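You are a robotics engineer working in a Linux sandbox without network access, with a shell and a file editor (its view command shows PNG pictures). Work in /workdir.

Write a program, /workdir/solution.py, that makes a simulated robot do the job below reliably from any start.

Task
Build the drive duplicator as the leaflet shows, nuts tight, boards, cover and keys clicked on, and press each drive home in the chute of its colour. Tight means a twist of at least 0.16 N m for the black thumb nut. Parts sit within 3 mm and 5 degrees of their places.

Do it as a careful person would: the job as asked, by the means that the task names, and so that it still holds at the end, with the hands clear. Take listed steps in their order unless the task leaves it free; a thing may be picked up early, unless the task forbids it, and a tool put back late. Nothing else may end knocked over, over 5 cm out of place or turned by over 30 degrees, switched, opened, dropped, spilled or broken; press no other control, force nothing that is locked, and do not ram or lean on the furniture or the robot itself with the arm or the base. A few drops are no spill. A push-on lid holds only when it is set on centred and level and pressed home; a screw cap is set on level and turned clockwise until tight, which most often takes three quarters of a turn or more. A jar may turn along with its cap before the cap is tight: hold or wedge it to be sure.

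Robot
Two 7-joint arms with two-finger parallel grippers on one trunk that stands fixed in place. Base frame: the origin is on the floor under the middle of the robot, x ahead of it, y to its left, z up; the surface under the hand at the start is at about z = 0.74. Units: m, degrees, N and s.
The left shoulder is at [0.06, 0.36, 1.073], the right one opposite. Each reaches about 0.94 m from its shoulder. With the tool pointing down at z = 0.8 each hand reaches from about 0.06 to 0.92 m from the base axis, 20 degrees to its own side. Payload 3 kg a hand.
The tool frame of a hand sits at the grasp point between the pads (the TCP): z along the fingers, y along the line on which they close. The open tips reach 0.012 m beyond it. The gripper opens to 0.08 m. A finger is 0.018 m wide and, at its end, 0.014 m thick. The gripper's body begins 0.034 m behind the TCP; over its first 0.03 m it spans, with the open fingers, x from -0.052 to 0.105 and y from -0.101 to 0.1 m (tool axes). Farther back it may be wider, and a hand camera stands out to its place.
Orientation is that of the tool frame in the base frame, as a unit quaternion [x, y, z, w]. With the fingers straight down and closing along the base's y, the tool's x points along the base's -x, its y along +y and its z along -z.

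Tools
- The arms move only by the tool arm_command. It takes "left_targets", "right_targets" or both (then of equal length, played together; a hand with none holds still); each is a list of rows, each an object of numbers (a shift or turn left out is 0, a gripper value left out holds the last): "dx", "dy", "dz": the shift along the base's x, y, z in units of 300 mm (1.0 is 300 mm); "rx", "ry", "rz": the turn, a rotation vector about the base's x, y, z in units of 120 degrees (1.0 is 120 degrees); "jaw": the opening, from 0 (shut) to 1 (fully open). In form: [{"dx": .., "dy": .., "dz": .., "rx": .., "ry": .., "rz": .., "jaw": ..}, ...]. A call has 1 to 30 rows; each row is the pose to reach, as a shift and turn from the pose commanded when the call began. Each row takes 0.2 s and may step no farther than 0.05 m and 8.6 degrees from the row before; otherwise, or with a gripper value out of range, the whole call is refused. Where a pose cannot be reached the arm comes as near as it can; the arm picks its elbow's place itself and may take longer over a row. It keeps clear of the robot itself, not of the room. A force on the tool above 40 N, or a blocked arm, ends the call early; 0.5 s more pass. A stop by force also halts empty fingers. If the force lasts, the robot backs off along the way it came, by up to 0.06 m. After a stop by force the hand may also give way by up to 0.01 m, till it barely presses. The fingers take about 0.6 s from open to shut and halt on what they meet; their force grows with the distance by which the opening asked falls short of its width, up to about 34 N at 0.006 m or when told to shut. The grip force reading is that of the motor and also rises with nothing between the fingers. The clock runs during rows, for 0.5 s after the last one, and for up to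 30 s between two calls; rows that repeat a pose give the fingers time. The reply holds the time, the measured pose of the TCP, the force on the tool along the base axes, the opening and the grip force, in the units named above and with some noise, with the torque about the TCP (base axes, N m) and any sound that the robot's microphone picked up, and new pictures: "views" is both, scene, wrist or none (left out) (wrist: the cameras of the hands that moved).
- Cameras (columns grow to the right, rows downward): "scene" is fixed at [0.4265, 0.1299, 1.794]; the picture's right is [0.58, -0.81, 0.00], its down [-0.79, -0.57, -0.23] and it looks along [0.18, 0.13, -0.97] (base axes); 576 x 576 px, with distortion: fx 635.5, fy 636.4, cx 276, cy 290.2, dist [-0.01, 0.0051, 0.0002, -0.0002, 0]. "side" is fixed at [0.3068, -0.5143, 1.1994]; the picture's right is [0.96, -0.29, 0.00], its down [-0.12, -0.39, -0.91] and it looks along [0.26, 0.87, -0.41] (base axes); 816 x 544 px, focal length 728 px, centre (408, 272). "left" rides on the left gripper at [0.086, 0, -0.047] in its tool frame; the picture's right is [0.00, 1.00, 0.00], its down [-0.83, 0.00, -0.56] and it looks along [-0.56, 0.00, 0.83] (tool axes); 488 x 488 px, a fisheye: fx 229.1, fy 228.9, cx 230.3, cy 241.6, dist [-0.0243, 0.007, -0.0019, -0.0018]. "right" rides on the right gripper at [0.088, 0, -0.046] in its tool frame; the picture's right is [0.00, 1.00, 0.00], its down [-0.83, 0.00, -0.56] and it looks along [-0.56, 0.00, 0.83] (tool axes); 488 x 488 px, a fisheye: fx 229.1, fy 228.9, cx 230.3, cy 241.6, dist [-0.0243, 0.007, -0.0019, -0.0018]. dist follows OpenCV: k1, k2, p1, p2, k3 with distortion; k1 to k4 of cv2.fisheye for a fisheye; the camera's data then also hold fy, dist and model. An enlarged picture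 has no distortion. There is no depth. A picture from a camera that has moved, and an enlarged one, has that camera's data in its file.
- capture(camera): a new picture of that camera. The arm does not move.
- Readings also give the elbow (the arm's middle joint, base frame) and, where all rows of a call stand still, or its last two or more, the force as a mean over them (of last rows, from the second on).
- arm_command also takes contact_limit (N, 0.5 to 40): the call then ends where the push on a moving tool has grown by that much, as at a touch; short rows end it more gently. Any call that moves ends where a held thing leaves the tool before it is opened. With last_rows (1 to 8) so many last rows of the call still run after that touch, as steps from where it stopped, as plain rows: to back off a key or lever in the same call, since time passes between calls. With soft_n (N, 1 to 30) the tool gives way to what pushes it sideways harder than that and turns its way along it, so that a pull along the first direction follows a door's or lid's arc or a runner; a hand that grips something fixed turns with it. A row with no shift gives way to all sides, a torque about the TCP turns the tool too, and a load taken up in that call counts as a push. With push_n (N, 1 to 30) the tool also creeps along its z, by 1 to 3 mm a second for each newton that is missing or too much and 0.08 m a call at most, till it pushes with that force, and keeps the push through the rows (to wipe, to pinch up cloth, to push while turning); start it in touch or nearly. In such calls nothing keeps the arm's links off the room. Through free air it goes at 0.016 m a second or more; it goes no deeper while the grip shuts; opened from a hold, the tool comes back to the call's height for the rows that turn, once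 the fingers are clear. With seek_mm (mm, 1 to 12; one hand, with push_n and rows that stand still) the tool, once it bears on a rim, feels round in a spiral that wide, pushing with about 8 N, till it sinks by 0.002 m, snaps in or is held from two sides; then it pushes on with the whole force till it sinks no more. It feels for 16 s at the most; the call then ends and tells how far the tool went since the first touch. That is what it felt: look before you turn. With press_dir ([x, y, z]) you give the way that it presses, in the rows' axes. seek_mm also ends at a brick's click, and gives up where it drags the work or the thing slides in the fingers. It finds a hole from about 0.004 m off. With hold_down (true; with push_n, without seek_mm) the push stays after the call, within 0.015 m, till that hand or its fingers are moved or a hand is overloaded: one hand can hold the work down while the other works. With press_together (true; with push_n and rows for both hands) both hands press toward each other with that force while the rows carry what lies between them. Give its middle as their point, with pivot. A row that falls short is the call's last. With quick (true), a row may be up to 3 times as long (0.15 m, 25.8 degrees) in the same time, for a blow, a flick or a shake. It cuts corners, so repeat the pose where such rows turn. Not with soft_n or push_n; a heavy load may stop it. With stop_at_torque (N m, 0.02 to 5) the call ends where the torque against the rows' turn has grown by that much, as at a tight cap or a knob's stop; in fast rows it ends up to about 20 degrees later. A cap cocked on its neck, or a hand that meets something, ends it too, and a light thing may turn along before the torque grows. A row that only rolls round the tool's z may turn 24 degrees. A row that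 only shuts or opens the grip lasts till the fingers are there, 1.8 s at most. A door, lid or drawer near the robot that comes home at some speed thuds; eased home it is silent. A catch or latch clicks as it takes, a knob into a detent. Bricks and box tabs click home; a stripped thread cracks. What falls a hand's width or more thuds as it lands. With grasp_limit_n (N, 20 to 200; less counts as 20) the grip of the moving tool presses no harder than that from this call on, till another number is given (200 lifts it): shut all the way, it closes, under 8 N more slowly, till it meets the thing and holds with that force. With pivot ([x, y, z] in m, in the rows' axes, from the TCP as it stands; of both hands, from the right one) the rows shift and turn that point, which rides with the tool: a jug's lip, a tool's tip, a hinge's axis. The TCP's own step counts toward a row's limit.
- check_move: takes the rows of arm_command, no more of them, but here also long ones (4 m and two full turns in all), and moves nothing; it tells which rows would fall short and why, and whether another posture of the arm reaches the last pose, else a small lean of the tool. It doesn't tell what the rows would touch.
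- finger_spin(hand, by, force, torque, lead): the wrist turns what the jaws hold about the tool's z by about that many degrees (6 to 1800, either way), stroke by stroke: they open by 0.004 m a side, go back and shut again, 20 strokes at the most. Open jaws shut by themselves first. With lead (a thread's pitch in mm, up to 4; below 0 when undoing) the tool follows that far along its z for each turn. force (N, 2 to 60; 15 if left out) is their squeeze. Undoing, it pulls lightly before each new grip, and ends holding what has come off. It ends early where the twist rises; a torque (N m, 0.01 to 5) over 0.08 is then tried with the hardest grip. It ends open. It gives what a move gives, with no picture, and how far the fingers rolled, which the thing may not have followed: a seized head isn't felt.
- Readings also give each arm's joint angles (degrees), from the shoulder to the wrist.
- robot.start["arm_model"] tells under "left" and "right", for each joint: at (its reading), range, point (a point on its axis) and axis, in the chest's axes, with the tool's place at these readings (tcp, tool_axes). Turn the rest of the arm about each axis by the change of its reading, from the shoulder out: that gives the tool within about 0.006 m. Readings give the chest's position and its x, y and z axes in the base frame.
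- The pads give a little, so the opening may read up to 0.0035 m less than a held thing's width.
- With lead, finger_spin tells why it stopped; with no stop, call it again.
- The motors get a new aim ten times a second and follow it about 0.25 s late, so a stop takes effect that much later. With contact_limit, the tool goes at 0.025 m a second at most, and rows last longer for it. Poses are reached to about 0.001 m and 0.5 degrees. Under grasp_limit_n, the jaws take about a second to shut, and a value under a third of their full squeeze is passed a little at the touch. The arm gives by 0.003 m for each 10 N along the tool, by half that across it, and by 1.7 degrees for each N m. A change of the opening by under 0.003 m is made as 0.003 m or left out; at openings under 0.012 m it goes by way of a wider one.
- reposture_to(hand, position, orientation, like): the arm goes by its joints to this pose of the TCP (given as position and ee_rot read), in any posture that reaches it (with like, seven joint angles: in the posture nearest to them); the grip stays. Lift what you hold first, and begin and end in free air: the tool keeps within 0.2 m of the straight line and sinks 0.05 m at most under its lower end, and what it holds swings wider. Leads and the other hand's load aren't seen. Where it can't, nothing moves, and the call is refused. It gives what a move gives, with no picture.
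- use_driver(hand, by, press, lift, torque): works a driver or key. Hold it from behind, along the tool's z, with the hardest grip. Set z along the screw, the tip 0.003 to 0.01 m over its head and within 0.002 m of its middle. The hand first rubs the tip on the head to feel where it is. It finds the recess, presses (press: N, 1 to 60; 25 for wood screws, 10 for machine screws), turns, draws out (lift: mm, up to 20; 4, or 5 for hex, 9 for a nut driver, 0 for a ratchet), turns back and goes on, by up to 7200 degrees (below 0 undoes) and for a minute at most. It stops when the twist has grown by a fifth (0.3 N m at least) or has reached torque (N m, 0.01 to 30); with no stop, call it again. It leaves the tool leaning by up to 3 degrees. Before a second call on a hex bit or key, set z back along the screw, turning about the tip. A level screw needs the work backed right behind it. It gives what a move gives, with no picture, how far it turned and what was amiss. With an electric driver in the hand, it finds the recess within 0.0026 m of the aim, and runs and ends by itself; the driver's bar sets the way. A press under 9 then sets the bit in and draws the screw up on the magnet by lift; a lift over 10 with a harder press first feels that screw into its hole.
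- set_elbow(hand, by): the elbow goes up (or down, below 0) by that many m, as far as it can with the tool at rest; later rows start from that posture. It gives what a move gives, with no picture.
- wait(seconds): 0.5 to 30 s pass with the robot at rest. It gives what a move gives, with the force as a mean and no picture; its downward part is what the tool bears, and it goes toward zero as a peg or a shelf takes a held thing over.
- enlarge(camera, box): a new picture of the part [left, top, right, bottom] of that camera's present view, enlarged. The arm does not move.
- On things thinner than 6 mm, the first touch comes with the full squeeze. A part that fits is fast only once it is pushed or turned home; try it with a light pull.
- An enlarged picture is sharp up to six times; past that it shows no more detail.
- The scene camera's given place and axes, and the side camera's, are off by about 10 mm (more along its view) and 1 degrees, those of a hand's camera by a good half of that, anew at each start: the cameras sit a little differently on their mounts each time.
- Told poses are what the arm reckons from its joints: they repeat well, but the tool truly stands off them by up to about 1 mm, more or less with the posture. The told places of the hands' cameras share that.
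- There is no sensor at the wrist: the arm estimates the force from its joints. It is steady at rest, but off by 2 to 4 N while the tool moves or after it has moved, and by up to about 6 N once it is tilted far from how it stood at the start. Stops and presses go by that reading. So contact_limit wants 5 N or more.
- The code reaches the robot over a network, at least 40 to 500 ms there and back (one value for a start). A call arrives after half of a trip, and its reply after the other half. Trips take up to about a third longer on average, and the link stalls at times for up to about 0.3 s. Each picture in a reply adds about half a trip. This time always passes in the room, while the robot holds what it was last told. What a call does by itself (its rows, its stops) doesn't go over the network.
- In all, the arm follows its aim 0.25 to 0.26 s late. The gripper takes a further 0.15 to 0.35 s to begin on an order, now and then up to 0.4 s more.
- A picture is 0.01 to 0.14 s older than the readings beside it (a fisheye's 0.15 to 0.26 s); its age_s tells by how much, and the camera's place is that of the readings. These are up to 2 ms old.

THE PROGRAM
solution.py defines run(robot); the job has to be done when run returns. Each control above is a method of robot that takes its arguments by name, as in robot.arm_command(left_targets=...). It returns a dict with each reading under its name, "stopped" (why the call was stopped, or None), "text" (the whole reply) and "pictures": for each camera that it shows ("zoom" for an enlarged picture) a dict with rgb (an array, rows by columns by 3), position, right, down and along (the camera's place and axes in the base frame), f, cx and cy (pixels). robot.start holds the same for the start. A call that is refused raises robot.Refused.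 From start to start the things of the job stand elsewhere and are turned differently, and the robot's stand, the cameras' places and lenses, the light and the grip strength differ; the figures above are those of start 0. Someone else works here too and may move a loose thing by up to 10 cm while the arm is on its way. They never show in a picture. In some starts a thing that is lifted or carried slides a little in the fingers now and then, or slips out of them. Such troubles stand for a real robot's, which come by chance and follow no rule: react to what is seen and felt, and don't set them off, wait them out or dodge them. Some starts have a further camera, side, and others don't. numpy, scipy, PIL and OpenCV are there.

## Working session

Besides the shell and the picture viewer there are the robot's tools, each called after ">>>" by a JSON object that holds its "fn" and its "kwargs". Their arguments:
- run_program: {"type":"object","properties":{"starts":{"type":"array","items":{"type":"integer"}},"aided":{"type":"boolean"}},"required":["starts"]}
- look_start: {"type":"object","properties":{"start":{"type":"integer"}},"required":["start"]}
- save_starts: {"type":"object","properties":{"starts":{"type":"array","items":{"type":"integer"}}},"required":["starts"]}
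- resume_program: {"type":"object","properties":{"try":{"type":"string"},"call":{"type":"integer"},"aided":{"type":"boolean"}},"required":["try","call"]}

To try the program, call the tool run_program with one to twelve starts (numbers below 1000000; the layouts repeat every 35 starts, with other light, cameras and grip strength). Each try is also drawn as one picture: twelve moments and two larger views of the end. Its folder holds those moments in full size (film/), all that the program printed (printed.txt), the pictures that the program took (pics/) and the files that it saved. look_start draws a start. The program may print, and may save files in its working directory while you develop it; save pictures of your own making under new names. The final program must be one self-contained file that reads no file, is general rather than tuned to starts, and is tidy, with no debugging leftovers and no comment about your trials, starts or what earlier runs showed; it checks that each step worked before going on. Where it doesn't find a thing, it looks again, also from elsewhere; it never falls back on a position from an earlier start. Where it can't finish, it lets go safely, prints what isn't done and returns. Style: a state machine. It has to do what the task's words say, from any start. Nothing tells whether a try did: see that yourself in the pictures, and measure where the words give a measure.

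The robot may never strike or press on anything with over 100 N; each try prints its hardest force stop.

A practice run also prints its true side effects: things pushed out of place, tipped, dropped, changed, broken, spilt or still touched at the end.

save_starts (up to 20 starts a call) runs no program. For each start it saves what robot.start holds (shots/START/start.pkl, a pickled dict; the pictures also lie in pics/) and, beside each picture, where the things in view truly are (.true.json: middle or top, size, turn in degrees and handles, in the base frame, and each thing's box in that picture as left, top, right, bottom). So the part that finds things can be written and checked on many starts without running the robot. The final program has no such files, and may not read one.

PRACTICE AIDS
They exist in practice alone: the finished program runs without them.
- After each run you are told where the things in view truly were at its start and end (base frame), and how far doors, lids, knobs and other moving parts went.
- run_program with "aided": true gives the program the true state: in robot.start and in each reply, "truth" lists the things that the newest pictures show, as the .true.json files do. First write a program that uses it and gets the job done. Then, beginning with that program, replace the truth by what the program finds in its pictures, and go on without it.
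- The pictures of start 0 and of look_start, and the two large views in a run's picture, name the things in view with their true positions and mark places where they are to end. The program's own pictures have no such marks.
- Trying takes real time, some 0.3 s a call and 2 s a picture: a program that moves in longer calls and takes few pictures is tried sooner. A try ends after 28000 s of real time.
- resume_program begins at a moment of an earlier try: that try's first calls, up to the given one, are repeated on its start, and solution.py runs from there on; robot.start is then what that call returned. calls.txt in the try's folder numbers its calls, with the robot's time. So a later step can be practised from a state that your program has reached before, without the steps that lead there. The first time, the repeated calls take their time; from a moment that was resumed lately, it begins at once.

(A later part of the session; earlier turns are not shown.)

```bash
cd /workdir && ls -la . src dev runs && cat src/a_core.py
```

```text
.:
total 64
drwxr-xr-x  9 agent agent  4096 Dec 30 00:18 .
drwxr-xr-x 22 root  root   4096 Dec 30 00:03 ..
drwxr-xr-x  2 agent agent  4096 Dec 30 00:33 dev
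drwxr-xr-x  2 agent agent  4096 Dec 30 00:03 pics
drwxr-xr-x 10 agent agent  4096 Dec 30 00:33 runs
drwxr-xr-x 37 agent agent  4096 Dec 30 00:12 shots
-rw-r--r--  1 agent agent 23464 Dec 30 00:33 solution.py
drwxr-xr-x  2 agent agent  4096 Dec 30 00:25 src
drwxr-xr-x  3 agent agent  4096 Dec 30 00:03 start0
drwxr-xr-x  2 agent agent  4096 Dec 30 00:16 v

dev:
total 60
drwxr-xr-x 2 agent agent 4096 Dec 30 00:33 .
drwxr-xr-x 9 agent agent 4096 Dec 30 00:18 ..
-rw-r--r-- 1 agent agent  278 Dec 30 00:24 E1.pkl
-rw-r--r-- 1 agent agent  323 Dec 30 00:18 build.py
-rw-r--r-- 1 agent agent 2615 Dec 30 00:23 cal0.py
-rw-r--r-- 1 agent agent 1193 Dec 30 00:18 e1.py
-rw-r--r-- 1 agent agent 2305 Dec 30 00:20 e2.py
-rw-r--r-- 1 agent agent 2287 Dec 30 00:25 e3.py
-rw-r--r-- 1 agent agent 3003 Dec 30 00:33 e4.py
-rw-r--r-- 1 agent agent 3407 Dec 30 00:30 exp_lib.py
-rw-r--r-- 1 agent agent 2208 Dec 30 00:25 ld.py
-rw-r--r-- 1 agent agent 1113 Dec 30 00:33 m1.py
-rw-r--r-- 1 agent agent  804 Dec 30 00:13 mont.py
-rw-r--r-- 1 agent agent  273 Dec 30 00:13 truth.py
-rw-r--r-- 1 agent agent 1561 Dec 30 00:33 tune.py

runs:
total 40
drwxr-xr-x 10 agent agent 4096 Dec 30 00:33 .
drwxr-xr-x  9 agent agent 4096 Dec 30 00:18 ..
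drwxr-xr-x  4 agent agent 4096 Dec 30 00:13 003_start1
drwxr-xr-x  4 agent agent 4096 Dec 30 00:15 004_start1
drwxr-xr-x  4 agent agent 4096 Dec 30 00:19 005_start1
drwxr-xr-x  4 agent agent 4096 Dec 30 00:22 006_start1
drwxr-xr-x  4 agent agent 4096 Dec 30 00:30 007_start22
drwxr-xr-x  4 agent agent 4096 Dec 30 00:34 008_start14
drwxr-xr-x  4 agent agent 4096 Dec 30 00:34 008_start15
drwxr-xr-x  4 agent agent 4096 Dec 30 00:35 008_start22

src:
total 32
drwxr-xr-x 2 agent agent 4096 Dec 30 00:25 .
drwxr-xr-x 9 agent agent 4096 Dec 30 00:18 ..
-rw-r--r-- 1 agent agent 4389 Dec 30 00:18 a_core.py
-rw-r--r-- 1 agent agent 6444 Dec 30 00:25 b_shape.py
-rw-r--r-- 1 agent agent 6214 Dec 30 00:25 d_fit.py
import math

import cv2
import numpy as np
from scipy.spatial.transform import Rotation

MM = 0.001
HANDS = ("left", "right")
UP = np.array([0.0, 0.0, 1.0])


# ---------------------------------------------------------------- poses

def pose(p=(0, 0, 0), R=None):
    T = np.eye(4)
    T[:3, 3] = p
    if R is not None:
        T[:3, :3] = R
    return T


def rot(v):
    return cv2.Rodrigues(np.asarray(v, float))[0]


def rot_x(deg):
    return rot([math.radians(deg), 0, 0])


def rot_y(deg):
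    return rot([0, math.radians(deg), 0])


def rot_z(deg):
    return rot([0, 0, math.radians(deg)])


def rotvec(R):
    return Rotation.from_matrix(R[:3, :3]).as_rotvec()


def inv(T):
    return pose(-T[:3, :3].T @ T[:3, 3], T[:3, :3].T)


def apply(T, points):
    return np.asarray(points, float) @ T[:3, :3].T + T[:3, 3]


def shifted(T, d):
    return pose(T[:3, 3] + d, T[:3, :3])


def yaw_of(T):
    return math.degrees(math.atan2(T[1, 0] - T[0, 1], T[0, 0] + T[1, 1]))


def wrap(deg):
    return (deg + 180) % 360 - 180


def unit(v):
    return v / (np.linalg.norm(v, axis=-1, keepdims=True) + 1e-12)


def angle_between(A, B):
    return math.degrees(np.linalg.norm(rotvec(A[:3, :3].T @ B[:3, :3])))


def blend(A, B, s):
    turn = rotvec(B[:3, :3] @ A[:3, :3].T)
    return pose(A[:3, 3] + s * (B[:3, 3] - A[:3, 3]), rot(s * turn) @ A[:3, :3])


DOWN = np.diag([-1.0, 1.0, -1.0])


def tool_down(yaw, pitch=0.0):
    """Fingers down, turned by yaw; a positive pitch swings the tips away from the camera's side."""
    return rot_z(yaw) @ rot_y(-pitch) @ DOWN


# ---------------------------------------------------------------- pictures

class View:
    """A picture with its camera. T is the camera's pose in the base frame."""

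    def __init__(self, picture):
        self.rgb = np.ascontiguousarray(picture["rgb"])
        axes = np.array([picture["right"], picture["down"], picture["along"]], float).T
        u, _, vt = np.linalg.svd(axes)
        self.told = pose(picture["position"], u @ vt)
        self.T = self.told.copy()
        self.f = np.array([picture["f"], picture.get("fy", picture["f"])], float)
        self.c = np.array([picture["cx"], picture["cy"]], float)
        self.model = picture.get("model")
        self.dist = np.array(picture["dist"], float) if self.model else None
        self.size = np.array(self.rgb.shape[1::-1])

    def pixels(self, q):
        """Pixels of points that are given in the camera's frame."""
        q = np.asarray(q, float)
        if self.model == "fisheye":
            r = np.hypot(q[..., 0], q[..., 1]) + 1e-12
            t = np.arctan2(r, q[..., 2])
            k = self.dist
            s = t * t
            xy = q[..., :2] * (t * (1 + s * (k[0] + s * (k[1] + s * (k[2] + s * k[3])))) / r)[..., None]
        else:
            xy = q[..., :2] / np.maximum(q[..., 2:], 1e-6)
            if self.model:
                k1, k2, p1, p2, k3 = self.dist
                x, y = xy[..., 0], xy[..., 1]
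                s = np.minimum(x * x + y * y, 4.0)
                g = 1 + s * (k1 + s * (k2 + s * k3))
                xy = np.stack([x * g + 2 * p1 * x * y + p2 * (s + 2 * x * x),
                               y * g + p1 * (s + 2 * y * y) + 2 * p2 * x * y], -1)
        return xy * self.f + self.c

    def project(self, points):
        return self.pixels((np.asarray(points, float) - self.T[:3, 3]) @ self.T[:3, :3])

    def rays(self, uv):
        """Directions in the base frame along which these pixels look."""
        xy = (np.asarray(uv, float) - self.c) / self.f
        if self.model == "fisheye":
            r = np.linalg.norm(xy, axis=-1, keepdims=True) + 1e-12
            t, k = r.copy(), self.dist
            for _ in range(8):
                s = t * t
                t = r / (1 + s * (k[0] + s * (k[1] + s * (k[2] + s * k[3]))))
            q = np.concatenate([xy / r * np.sin(t), np.cos(t)], -1)
        else:
            q = np.concatenate([xy, np.ones_like(xy[..., :1])], -1)
            for _ in range(4 if self.model else 0):
                q[..., :2] += xy - (self.pixels(q) - self.c) / self.f
        return unit(q) @ self.T[:3, :3].T

    def on_plane(self, uv, z):
        d = self.rays(uv)
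        return self.T[:3, 3] + d * ((z - self.T[2, 3]) / d[..., 2])[..., None]

    def inside(self, uv, margin=2):
        return np.all((uv >= margin) & (uv <= self.size - 1 - margin), -1)
```

```bash
cd /workdir && cat src/b_shape.py src/d_fit.py
```

```text
# ---------------------------------------------------------------- shapes

def rectangle(x0, x1, y0, y1):
    return np.array([(x0, y0), (x1, y0), (x1, y1), (x0, y1)], float)


def circle(x, y, r, n):
    a = np.arange(n) * 2 * np.pi / n
    return np.stack([x + r * np.cos(a), y + r * np.sin(a)], -1)


class Solid:
    """An upright convex prism, given in mm."""

    def __init__(self, outline, z0, z1):
        outline = np.asarray(outline, float) * MM
        d = unit(np.roll(outline, -1, 0) - outline)
        n = np.stack([d[:, 1], -d[:, 0], 0 * d[:, 0]], -1)
        self.normals = np.vstack([n, UP, -UP])
        self.offsets = np.r_[np.sum(n[:, :2] * outline, 1), z1 * MM, -z0 * MM]
        self.corners = np.array([(*p, z * MM) for z in (z0, z1) for p in outline])

    def hides(self, points, eye, grow):
        room = self.offsets + grow - points @ self.normals.T
        rate = (eye - points) @ self.normals.T
        t = room / np.where(np.abs(rate) < 1e-12, 1e-12, rate)
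        enter = np.where(rate < 0, t, 0).max(1)
        leave = np.where(rate >= 0, t, 1).min(1)
        return np.maximum(enter, 0) < np.minimum(leave, 1)

    def distance(self, points):
        """A lower bound of the distance of these points, negative inside."""
        d = points @ self.normals.T - self.offsets
        side, height = d[:, :-2].max(1), d[:, -2:].max(1)
        return np.where((side > 0) & (height > 0), np.hypot(side, height), np.maximum(side, height))


class Shape:
    """The solids of a thing and the edges by which it is seen, given in mm and kept in m."""

    def __init__(self, pitch=1.0):
        self.solids, self.rows, self.names, self.pitch = [], [], [], pitch

    def edge(self, p, q, a, b, radius=0.0, weight=1.0, name=""):
        """The edge p-q between faces with the normals a and b. A rounded one is given by its axis."""
        p, q = np.array(p, float), np.array(q, float)
        n = max(1, round(np.linalg.norm(q - p) / self.pitch))
        for s in (np.arange(n) + 0.5) / n:
            self.rows.append([*(p + s * (q - p)) * MM, *unit(q - p), *a, *b, radius * MM, weight, len(self.names)])
        self.names.append(name)

    def rim(self, outline, z, face=1, wall=1, trim=0.6, radius=0.0, weight=1.0, name=""):
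        """The edges round a level face that looks up (1) or down (-1); wall is -1 round a hole."""
        for p, q in zip(outline, np.roll(outline, -1, 0)):
            d = unit(q - p)
            n = wall * np.array([d[1], -d[0], 0])
            inward = -radius * (n + face * UP)
            self.edge(np.r_[p + trim * d, z] + inward, np.r_[q - trim * d, z] + inward, face * UP, n,
                      radius, weight, name)

    def ring(self, x, y, r, z, face=1, wall=1, radius=0.0, weight=1.0, name=""):
        n = max(12, round(2 * np.pi * r / self.pitch))
        for c, s in circle(0, 0, 1, n):
            out = wall * np.array([c, s, 0])
            p = np.array([x + r * c, y + r * s, z]) - radius * (out + face * UP)
            self.rows.append([*p * MM, -s, c, 0, *(face * UP), *out, radius * MM, weight, len(self.names)])
        self.names.append(name)

    def uprights(self, outline, z0, z1, radius=0.0, weight=1.0, name=""):
        d = unit(np.roll(outline, -1, 0) - outline)
        n = np.stack([d[:, 1], -d[:, 0], 0 * d[:, 0]], -1)
        for p, a, b in zip(outline, np.roll(n, 1, 0), n):
            p = p - radius * (a + b)[:2]
            self.edge((*p, z0 + 0.5), (*p, z1 - 0.5), a, b, radius, weight, name)

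    def box(self, x0, x1, y0, y1, z0, z1, top=1.0, sides=1.0, foot=0.0, corner=0.0, name=""):
        outline = rectangle(x0, x1, y0, y1)
        cut = 0.55 * corner + 0.01
        self.solids.append(Solid([(x0 + cut, y0), (x1 - cut, y0), (x1, y0 + cut), (x1, y1 - cut), (x1 - cut, y1),
                                  (x0 + cut, y1), (x0, y1 - cut), (x0, y0 + cut)] if corner else outline, z0, z1))
        if top:
            self.rim(outline, z1, trim=corner + 0.6, weight=top, name=name + " top")
        if foot:
            self.rim(outline, z0, face=-1, trim=corner + 0.6, weight=foot, name=name + " foot")
        if sides:
            self.uprights(outline, z0, z1, corner, sides, name + " side")

    def cylinder(self, x, y, r, z0, z1, top=1.0, sides=1.0, foot=0.0, name=""):
        self.solids.append(Solid(circle(x, y, r, 12), z0, z1))
        if top:
            self.ring(x, y, r, z1, weight=top, name=name + " top")
        if foot:
            self.ring(x, y, r, z0, face=-1, weight=foot, name=name + " foot")
        if sides:
            self.uprights(rectangle(x - r, x + r, y - r, y + r), z0, z1, r, sides, name + " side")

    def done(self):
        rows = np.array(self.rows).reshape(-1, 15)
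        self.point, self.along, self.a, self.b = (rows[:, i:i + 3] for i in (0, 3, 6, 9))
        self.radius, self.weight, self.group = rows[:, 12], rows[:, 13], rows[:, 14].astype(int)
        corners = np.vstack([s.corners for s in self.solids])
        self.low, self.high = corners.min(0), corners.max(0)
        self.middle = (self.low + self.high) / 2
        self.corners = np.array([(x, y, z) for x in (self.low[0], self.high[0])
                                 for y in (self.low[1], self.high[1]) for z in (self.low[2], self.high[2])])
        return self

    def hides(self, points, eye, grow):
        hidden = np.zeros(len(points), bool)
        for solid in self.solids:
            hidden |= solid.hides(points, eye, grow)
        return hidden

    def distance(self, points):
        return np.min([solid.distance(points) for solid in self.solids], 0)

    def visible(self, eye):
        """The edge points that are seen from eye (in the shape's frame): their numbers and places."""
        sight = eye - self.point
        sight -= self.along * np.sum(sight * self.along, 1, keepdims=True)
        far = np.linalg.norm(sight, axis=1, keepdims=True) + 1e-9
        sight /= far
        fa, fb = np.sum(sight * self.a, 1), np.sum(sight * self.b, 1)
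        out = np.cross(self.along, sight)
        out *= np.sign(np.sum(out * (self.a + self.b), 1, keepdims=True))
        rounded = self.radius > 0
        seen = np.where(rounded, fa * fb < 0, np.maximum(fa, fb) > 0.08)
        points = self.point + self.radius[:, None] * unit(out + sight * self.radius[:, None] / far)
        index = np.flatnonzero(seen)
        index = index[~self.hides(points[index], eye, -0.2 * MM)]
        return index, points[index]
# ---------------------------------------------------------------- fitting a shape to the edges in pictures

def tones(rgb):
    """Brightness and two colour channels in which a step counts alike in light and in shade."""
    c = np.log(rgb.astype(np.float32) + 14)
    return cv2.transform(c, np.array([[0.3, 0.5, 0.2], [0.6, -0.6, 0], [0.25, 0.25, -0.5]], np.float32))


def sample(image, uv):
    flat = np.ascontiguousarray(uv, np.float32).reshape(-1, uv.shape[-2] if uv.ndim > 2 else 1, 2)
    parts = [cv2.remap(image, flat[i:i + 30000], None, cv2.INTER_LINEAR, borderMode=cv2.BORDER_REPLICATE)
             for i in range(0, len(flat), 30000)]
    return np.concatenate(parts).reshape(uv.shape[:-1] + image.shape[2:])


def smoothed(view, sigma):
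    cache = view.__dict__.setdefault("cache", {})
    if sigma not in cache:
        cache[sigma] = tones(cv2.GaussianBlur(view.rgb.astype(np.float32), (0, 0), sigma))
    return cache[sigma]


class Outline:
    """The edge points of a shape at the pose T that one view shows, less those behind other things."""

    def __init__(self, view, shape, T, screens=(), most=420):
        eye = view.T[:3, 3]
        index, points = shape.visible(apply(inv(T), eye))
        world = apply(T, points)
        uv = view.project(world)
        step = view.project(world + 0.2 * MM * shape.along[index] @ T[:3, :3].T) - uv
        scale = view.f[0] * MM / np.linalg.norm(world - eye, axis=1)
        keep = view.inside(uv, 4) & (np.linalg.norm(step, axis=1) > 0.05 * scale)
        keep &= (world - eye) @ view.T[:3, 2] > 0
        for other, at, grow in list(screens) + getattr(view, "screens", []):
            back = inv(at)
            keep[keep] = ~other.hides(apply(back, world[keep]), apply(back, eye), grow)
        keep = np.flatnonzero(keep)
        if len(keep) > most:
            keep = keep[np.linspace(0, len(keep) - 1, most).astype(int)]
        self.view, self.index, self.points, self.uv = view, index[keep], points[keep], uv[keep]
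        self.weight, self.group = shape.weight[self.index], shape.group[self.index]
        self.along = unit(step[keep])
        self.normal = self.along[:, ::-1] * [1, -1]
        self.scale = float(np.median(scale[keep])) if len(keep) else 1.0

    def steps(self, reach):
        """The strength of the picture's steps across each edge point, up to reach pixels to either side."""
        gap = max(0.5, reach / 14)
        image = smoothed(self.view, 0.7 if gap < 1 else 1.4)
        offsets = np.arange(-math.ceil(reach / gap) - 2, math.ceil(reach / gap) + 3) * gap
        line = self.uv[:, None] + offsets[:, None] * self.normal[:, None]
        wide = np.clip(0.3 * self.scale, 1.0, 2.0)
        profile = sum(sample(image, line + k * wide * self.along[:, None]) for k in (-1, 0, 1)) / 3
        return offsets[2:-2], np.linalg.norm(profile[:, 3:-1] + 0.5 * profile[:, 4:]
                                             - profile[:, 1:-3] - 0.5 * profile[:, :-4], axis=2) / (2 * gap)

    def match(self, reach):
        """Finds the step nearest to each edge point; a point without one gets no trust."""
        offsets, strength = self.steps(reach)
        floor = 1.5 * np.percentile(strength, 30) + 0.004
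        peak = np.zeros(strength.shape, bool)
        peak[:, 1:-1] = (strength[:, 1:-1] >= strength[:, :-2]) & (strength[:, 1:-1] > strength[:, 2:])
        clear = np.maximum(strength - floor, 0)
        merit = peak * clear / (clear + 0.05) * np.exp(-1.2 * (offsets / reach) ** 2)
        k = np.clip(merit.argmax(1), 1, len(offsets) - 2)
        n = np.arange(len(k))
        before, at, after = strength[n, k - 1], strength[n, k], strength[n, k + 1]
        fine = np.clip(0.5 * (before - after) / np.minimum(before - 2 * at + after, -1e-9), -0.5, 0.5)
        self.offset = offsets[k] + fine * (offsets[1] - offsets[0])
        self.found = self.uv + self.offset[:, None] * self.normal
        self.trust = (merit[n, k] > 0) * clear[n, k] / (clear[n, k] + 0.012)
        return self

    def misses(self, T):
        return np.sum((self.view.project(apply(T, self.points)) - self.found) * self.normal, 1)

    def support(self):
        """The share of the edge points that have a step in the picture right on them."""
        near = np.abs(self.offset) < 0.7 + 0.25 * self.scale
        return float(np.sum(self.weight * near * np.minimum(1, 2 * self.trust))), float(np.sum(self.weight))


def twist(x):
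    """The pose for a shift in mm and a turn in degrees."""
    return pose(np.asarray(x[:3]) * MM, rot(np.radians(x[3:6])))


def fit(views, shape, T, spread, reaches=(2.0, 1.0, 0.5, 0.4), screens=(), prior=None):
    """Moves the pose T until the shape's edges lie on those of the views.

    spread tells how far the pose may be from prior, in mm and degrees along the shape's own axes, and
    reaches how far (mm) each round looks for an edge. Gives the pose and the share of edges found."""
    prior = T if prior is None else prior
    pivot = pose(shape.middle)
    frame = prior @ pivot
    start = inv(frame) @ T @ pivot
    x = np.r_[start[:3, 3] / MM, np.degrees(rotvec(start))]
    stiff = np.diag(1 / np.asarray(spread, float) ** 2)

    def at(x):
        return frame @ twist(x) @ inv(pivot)

    for reach in tuple(reaches) + (None,):
        outlines = [o for o in (Outline(v, shape, at(x), screens) for v in views) if len(o.index) >= 8]
        if not outlines:
            return T, 0.0
        for o in outlines:
            o.reach = max(2.0, (reach or 0.5) * o.scale)
            o.match(o.reach)
        if reach is None:
            break
        for _ in range(4):
            normal, pull = stiff.copy(), stiff @ x
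            for o in outlines:
                r = o.misses(at(x))
                J = np.stack([o.misses(at(x + 0.02 * e)) - r for e in np.eye(6)], 1) / 0.02
                w = o.weight * o.trust / (1 + (r / (0.3 * o.reach)) ** 2) ** 2
                w *= min(1.0, 24 / len(r)) / (0.25 ** 2 + (0.06 * o.scale) ** 2)
                normal += J.T @ (J * w[:, None])
                pull += J.T @ (w * r)
            x = x - np.linalg.solve(normal, pull)
    found, total = np.sum([o.support() for o in outlines], 0)
    return at(x), found / total
```

```bash
cd /workdir && cat dev/build.py dev/exp_lib.py dev/ld.py dev/tune.py dev/m1.py dev/truth.py dev/e4.py
```

```text
import sys,glob
parts=sorted(glob.glob('/workdir/src/*.py'))
if len(sys.argv)>1 and sys.argv[1].endswith('.py'):
    parts=[p for p in parts if not p.split('/')[-1].startswith('z')]+['/workdir/dev/exp_lib.py']+sys.argv[1:]
open('/workdir/solution.py','w').write('\n\n'.join(open(p).read().strip('\n')+'\n' for p in parts))

import pickle, time
class Dev:
    def __init__(s, robot):
        s.r=robot; s.last=dict(robot.start); s.log=[]; s.t0=time.time()
        s.cmd={h:s.pose(h) for h in HANDS}
        s.lens={c:View(p) for c,p in robot.start.get('pictures',{}).items()}
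        s.n=0
    def pose(s,h):
        return pose(s.last[h+'_position'],Rotation.from_quat(s.last[h+'_ee_rot']).as_matrix())
    def upd(s,r):
        s.last.update({k:v for k,v in r.items()}); return r
    def go(s,h,*Ts,jaw=None,step=0.04,ang=8.0,hold=0,show=False,**kw):
        way=[];A=s.cmd[h]
        for T in Ts:
            n=max(1,math.ceil(np.linalg.norm(T[:3,3]-A[:3,3])/step-1e-6),math.ceil(angle_between(A,T)/ang-1e-6))
            way+=[blend(A,T,(i+1)/n) for i in range(n)];A=T
        way+=[way[-1]]*hold
        while way:
            part,way=way[:30],way[30:]
            A=s.cmd[h];rows=[]
            for T in part:
                d=(T[:3,3]-A[:3,3])/0.3;v=np.degrees(rotvec(T[:3,:3]@A[:3,:3].T))/120
                row=dict(zip(['dx','dy','dz','rx','ry','rz'],map(float,[*d,*v])))
                if jaw is not None: row['jaw']=float(jaw/0.08)
                rows.append(row)
            r=s.upd(s.r.arm_command(**{h+'_targets':rows},**kw))
            s.cmd[h]=part[-1]
            e=s.pose(h)[:3,3]-s.cmd[h][:3,3]
            if show or r['stopped'] or np.linalg.norm(e)>0.003:
                print('go',h,'t=%.1f'%r['clock'],'stopped',r['stopped'],'p',np.round(s.pose(h)[:3,3]*1000,1),'err',np.round(e*1000,1),'%.2f'%angle_between(s.pose(h),s.cmd[h]),'F',r[h+'_ft_force'],'M',r[h+'_moment'],'w',r[h+'_grip_width'],r[h+'_gripper_force'],s.extra(r))
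            if r['stopped'] or np.linalg.norm(e)>0.003 or 'push_n' in kw or 'soft_n' in kw:
                s.cmd[h]=s.pose(h); break
        return r
    def extra(s,r):
        return ' | '.join(l for l in r['text'].split('\n') if not l.startswith(('left_','right_','chest','clock','left joints','right joints','stops so','hardest','stopped in')))
    def keep(s,tag,cam,pic,r):
        rec=dict(tag=tag,cam=cam,pic=pic,tool={h:s.pose(h) for h in HANDS},w={h:s.last[h+'_grip_width'] for h in HANDS},q={h:s.last[h+'_joint angles'] for h in HANDS},truth=r.get('truth'))
        pickle.dump(rec,open('p%03d_%s.pkl'%(s.n,tag),'wb')); s.n+=1
        return View(pic)
    def snap(s,tag,cam):
        r=s.r.capture(camera=cam); return s.keep(tag,cam,r['pictures'][cam],r)
    def zoom(s,tag,cam,centre,radius):
        L=s.lens[cam]
        if cam in HANDS:
            m=inv(pose(s.r.start[cam+'_position'],Rotation.from_quat(s.r.start[cam+'_ee_rot']).as_matrix()))@L.told
            L.T=s.pose(cam)@m
        u=L.project(centre);h=radius*L.f[0]/np.linalg.norm(centre-L.T[:3,3]);w=h*L.size[0]/L.size[1]
        u=np.clip(u,[w,h],L.size-[w,h])
        r=s.r.enlarge(camera=cam,box=[int(u[0]-w),int(u[1]-h),int(u[0]+w),int(u[1]+h)])
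        return s.keep(tag,cam,r['pictures']['zoom'],r)
    def find(s,name,k=0):
        t=[t for t in s.r.start['truth'] if t['name']==name][k]
        return pose([*t['centre'][:2],0.74],rot_z(t['yaw']))
def look_pose(target,yaw,pitch,dist,down=0.0):
    """tool pose whose camera looks at target from dist"""
    R=tool_down(yaw,pitch); a=np.array([-0.5618,0,0.8273]);d=np.array([-0.8273,0,-0.5618])
    a=a*math.cos(math.radians(down))+d*math.sin(math.radians(down))
    return pose(np.array(target)-R@(np.array([0.087,0,-0.047])+a*dist),R)
import sys,glob,pickle
sys.path.insert(0,'/workdir/dev')
for _p in sorted(glob.glob('/workdir/src/*.py')):
    if not _p.split('/')[-1].startswith('z'): exec(compile(open(_p).read(),_p,'exec'))
from mont import mont
np.set_printoptions(precision=3,suppress=True,linewidth=170)
def recs(run,pat='*'):
    out=[]
    for f in sorted(glob.glob(f'/workdir/runs/{int(run):03d}_*/p[0-9]*_{pat}.pkl')):
        r=pickle.load(open(f,'rb')); r['v']=View(r['pic']); r['n']=int(f.split('/')[-1][1:].split('_')[0]); out.append(r)
    return out
def bgr(v): return np.ascontiguousarray((v.rgb if hasattr(v,'rgb') else v)[...,::-1])
def lab(im,t):
    im=im.copy(); cv2.putText(im,str(t),(3,14),0,0.5,(255,0,255),1); return im
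def draw(v,items,im=None,match=False):
    im=bgr(v).copy() if im is None else im
    for shape,T,*scr in items:
        o=Outline(v,shape,T,scr[0] if scr else (),most=3000)
        if len(o.index)<1: continue
        o.match(max(2,0.5*o.scale))
        for u,f,t in zip(o.uv,o.offset,o.trust):
            ok=abs(f)<0.7+0.25*o.scale and t>0.3
            x,y=int(round(u[0])),int(round(u[1]))
            im[y:y+1,x:x+1]=(255,0,255) if ok else (0,255,255)
    return im
def ortho(v,T,x0,x1,y0,y1,z,res,grid=5,plane='xy'):
    xs=np.arange(x0,x1,res);ys=np.arange(y1,y0,-res);X,Y=np.meshgrid(xs,ys);Z=np.full(X.shape,z)
    G=np.stack({'xy':[X,Y,Z],'xz':[X,Z,Y],'yz':[Z,X,Y]}[plane],-1)*MM
    uv=v.project(apply(T,G)).astype(np.float32)
    im=cv2.remap(bgr(v),uv[...,0],uv[...,1],cv2.INTER_CUBIC)
    im=(255*(im/255.)**0.75).astype(np.uint8)
    if grid:
        for x in np.arange(math.ceil(x0/grid)*grid,x1,grid):
            for y in np.arange(math.ceil(y0/grid)*grid,y1,grid):
                cv2.drawMarker(im,(int(round((x-x0)/res)),int(round((y1-y)/res))),(255,0,255),cv2.MARKER_CROSS,3)
            if x%(2*grid)==0: cv2.putText(im,'%g'%x,(int((x-x0)/res)-8,im.shape[0]-3),0,0.4,(255,0,255),1)
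        for y in np.arange(math.ceil(y0/grid)*grid,y1,grid): cv2.putText(im,'%g'%y,(0,int((y1-y)/res)+4),0,0.4,(255,0,255),1)
    return im
def truthpose(r,name,k=0):
    t=[t for t in r['truth'] if t['name']==name][k]
    return pose([*t['centre'][:2],t['foot_top_z'][0]],rot_z(t['yaw']))
def stations(R):
    out=[]
    for r in R:
        if out and np.abs(out[-1][0]['v'].told-r['v'].told).max()<0.002 and np.abs(out[-1][0]['tool']['left']-r['tool']['left']).max()<0.002: out[-1].append(r)
        else: out.append([r])
    return out
def tune(shape,items,reach=0.8,thr=0.0,merge=True):
    """items: list of (views,T,screens). prints per-edge offset"""
    rows={}
    for vs,T,scr in items:
        for v in vs:
            o=Outline(v,shape,T,scr,most=3000)
            if len(o.index)<3: continue
            o.match(max(2,reach*o.scale))
            r=o.misses(T)
            out=(shape.a+shape.b)[o.index]*[1,1,0]; out=unit(out)
            def d(dp): return (np.sum((v.project(apply(T,o.points+dp*1e-5))-o.found)*o.normal,1)-r)/0.01
            J=np.stack([d(np.eye(3)[0]),d(np.eye(3)[1]),d(np.eye(3)[2]),d(out)],1)/o.scale
            for g in set(o.group):
                k=o.group==g; rows.setdefault(g,[]).append((J[k],r[k]/o.scale,o.trust[k]*min(o.scale,10)/10))
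    for g in sorted(rows):
        J,r,t=(np.concatenate(a) for a in zip(*rows[g]))
        k=shape.group==g; P=shape.point[k]; ring=np.abs(shape.along[k].mean(0)).max()<0.5
        if not ring: J=J[:,:3]
        x=np.zeros(J.shape[1])
        for _ in range(10):
            e=r+J@x; w=t/(1+(e/0.25)**2)**2
            x=-np.linalg.solve(J.T@(J*w[:,None])+0.3*np.eye(len(x)),J.T@(w*r))
        e=r+J@x
        if np.abs(x).max()>=thr: print('%-16s'%shape.names[g],'at',(P.mean(0)*1e3).round(1),'move',x.round(2),'n',len(r),'good %.2f'%np.mean((np.abs(e)<0.25)&(t>0.1)))
exec(open('/workdir/dev/ld.py').read());exec(open('/workdir/dev/tune.py').read())
R=recs(5)[10:]
E=twist([-4.272,1.178,4.6,0.023,0.152,-0.133])
for r in R: r['v'].T=r['v'].told@E
s=Shape(1); s.solids.append(Solid(rectangle(-103,103,-74,74),2.5,7.5)); s.rim(rectangle(-104,104,-75,75),8,trim=5,radius=2,name='top'); s.rim(rectangle(-104,104,-75,75),2,face=-1,trim=5,radius=2,name='foot')
for x,y in [(x,y) for y in (5,50) for x in(-67,-36,27,67)]+[(-48,-47),(37,-55)]:
    s.cylinder(x,y,3,8,12,top=0,sides=0,foot=1,name='peg'); s.ring(x,y,2,14,name='pegtop')
for x in(-89,89): s.cylinder(x,27.5,2.5,8,39,sides=0,foot=1,name='stud')
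s.done()
T0=truthpose(R[0],'duplicator base')
items=[]
for st in stations(R):
    vs=[r['v'] for r in st if r['tag']=='basez']
    T,sc=fit(vs,s,T0,[1,1,1,.15,.15,.5],reaches=(2,1.5,1,.5,.4)); print(round(sc,2),(inv(T0)@T)[:3,3]*1e3,np.degrees(rotvec(inv(T0)@T)))
    items.append((vs,T,()))
tune(s,items,1.2)
vs,T,_=items[4]
vs2,T2,_=items[0]
cv2.imwrite('v/a.png',np.hstack([ortho(vs2[0],T2,-110,-55,-2,45,27.5,0.07,plane='xz'),ortho(vs[0],T,-110,-55,-2,45,5,0.07,plane='xz')]))
import json,glob,os
def truth(s):
    out=[]
    for f in glob.glob(f'/workdir/shots/{s}/pics/*.true.json'):
        for t in json.load(open(f))['things']:
            if not any(o['name']==t['name'] and o['centre']==t['centre'] for o in out): out.append(t)
    return out
def run(robot):
    d=Dev(robot)
    T=robot.start['truth']
    b=[t for t in T if t['name']=='duplicator base'][0]['centre']
    key={444:22,523:15,660:14}[round(b[0]*1000)]
    d.go('right',pose([0.3,-0.6,1.05],tool_down(0)))
    def orbit(h,name,pt,rad,dist,views,subs=(),P=None):
        if P is None:
            r=robot.capture(camera='scene')
            ts=[t for t in r['truth'] if t['name']==name]
            if not ts: return
            ts.sort(key=lambda t:np.hypot(t['centre'][0]-0.55,t['centre'][1]-0.25)); t=ts[0]
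            P=pose([*t['centre'][:2],0.74],rot_z(t['yaw']))
        c=apply(P,pt)
        cur=None
        for y,p in views:
            G=look_pose(c,y,p,dist); A=d.cmd[h]; zz=max(0.9,G[2,3])
            way=[pose([*A[:2,3],max(A[2,3],zz)],A[:3,:3]),pose([*G[:2,3],zz],G[:3,:3]),G] if cur is None else [G]
            r=d.go(h,*way,hold=2); cur=y
            if r['stopped']: return
            tag=name.split()[0]+name.split()[-1]
            d.zoom(tag,h,c,rad)
            for q,rr in subs: d.zoom(tag+'z',h,apply(P,q),rr)
        A=d.cmd[h]; 
        d.go(h,pose([*A[:2,3],max(0.95,A[2,3])],A[:3,:3]),pose([0.4,0.35 if h=='left' else -0.35,1.0],tool_down(-30 if h=='left' else 30)))
        t0=d.last['clock'];q0=d.last[h+'_joint angles']
        r=d.upd(robot.set_elbow(hand=h,by=0.2)); print('elbow',r['clock']-t0,q0,r[h+'_joint angles'],d.extra(r))
    V=[(70,10),(20,20),(-20,-34),(-60,15),(-110,5),(-160,-5)]
    V2=[(60,0),(10,15),(-30,-34),(-70,10),(-120,-15)]
    h='left'
    d.go(h,pose([0.35,0.4,1.05],tool_down(0)))
    if key==22:
        S=[([x*MM,y*MM,0.012],0.026) for x,y in [(-52,27),(-80,27),(47,27),(80,27),(-48,-45),(37,-50)]]
        orbit(h,'duplicator base',[0,0,0.01],0.115,0.19,[(70,-10),(20,5),(-20,-34),(-70,5),(-120,0),(-170,-5)],[([x*MM,y*MM,0.012],0.048) for x,y in [(-62,27),(60,27),(-60,-50),(60,-50)]])
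        orbit(h,'clamp bar',[0,0,0.008],0.036,0.15,V)
        orbit(h,'connector board',[0,0,0.008],0.05,0.15,V2,[([-0.022,0.005,0.01],0.028)])
        orbit(h,'black thumb nut',[0,0,0.006],0.018,0.15,V2)
        orbit(h,'white key cap',[0,0,0.005],0.016,0.15,V2)
    if key==14:
        orbit(h,'display module',[0,0,0.01],0.026,0.14,V)
        orbit(h,'switch board',[0,0,0.01],0.068,0.15,V[:5],[([-0.033,0,0.01],0.033),([0.03,0,0.01],0.034)])
        orbit(h,'red key cap',[0,0,0.005],0.016,0.15,V2[:4])
        d.go(h,pose([0.35,0.4,1.05],tool_down(0)))
        for cam in('scene','side'):
            for p,rr in [((0.72,0.49,0.745),0.05),((0.82,-0.03,0.8),0.1),((0.99,0.2,0.85),0.25),((0.65,-0.25,0.78),0.16)]: d.zoom('ctx',cam,np.array(p),rr)
    if key==15:
        orbit(h,'orange drive chute',[0,0,0.03],0.11,0.2,[(50,0),(10,10),(-20,-10),(-50,5)],[([s*0.06,0,0.03],0.055) for s in(-1,1)])
        d.go(h,pose([0.35,0.4,1.05],tool_down(0)))
        orbit('right','target drive',[0,0.01,0.14],0.075,0.16,[(-60,0),(-20,-25),(20,10),(70,0),(110,-10)],[([0,0.02,0.06],0.09)])
    print('real',time.time()-d.t0,time.ctime())
```

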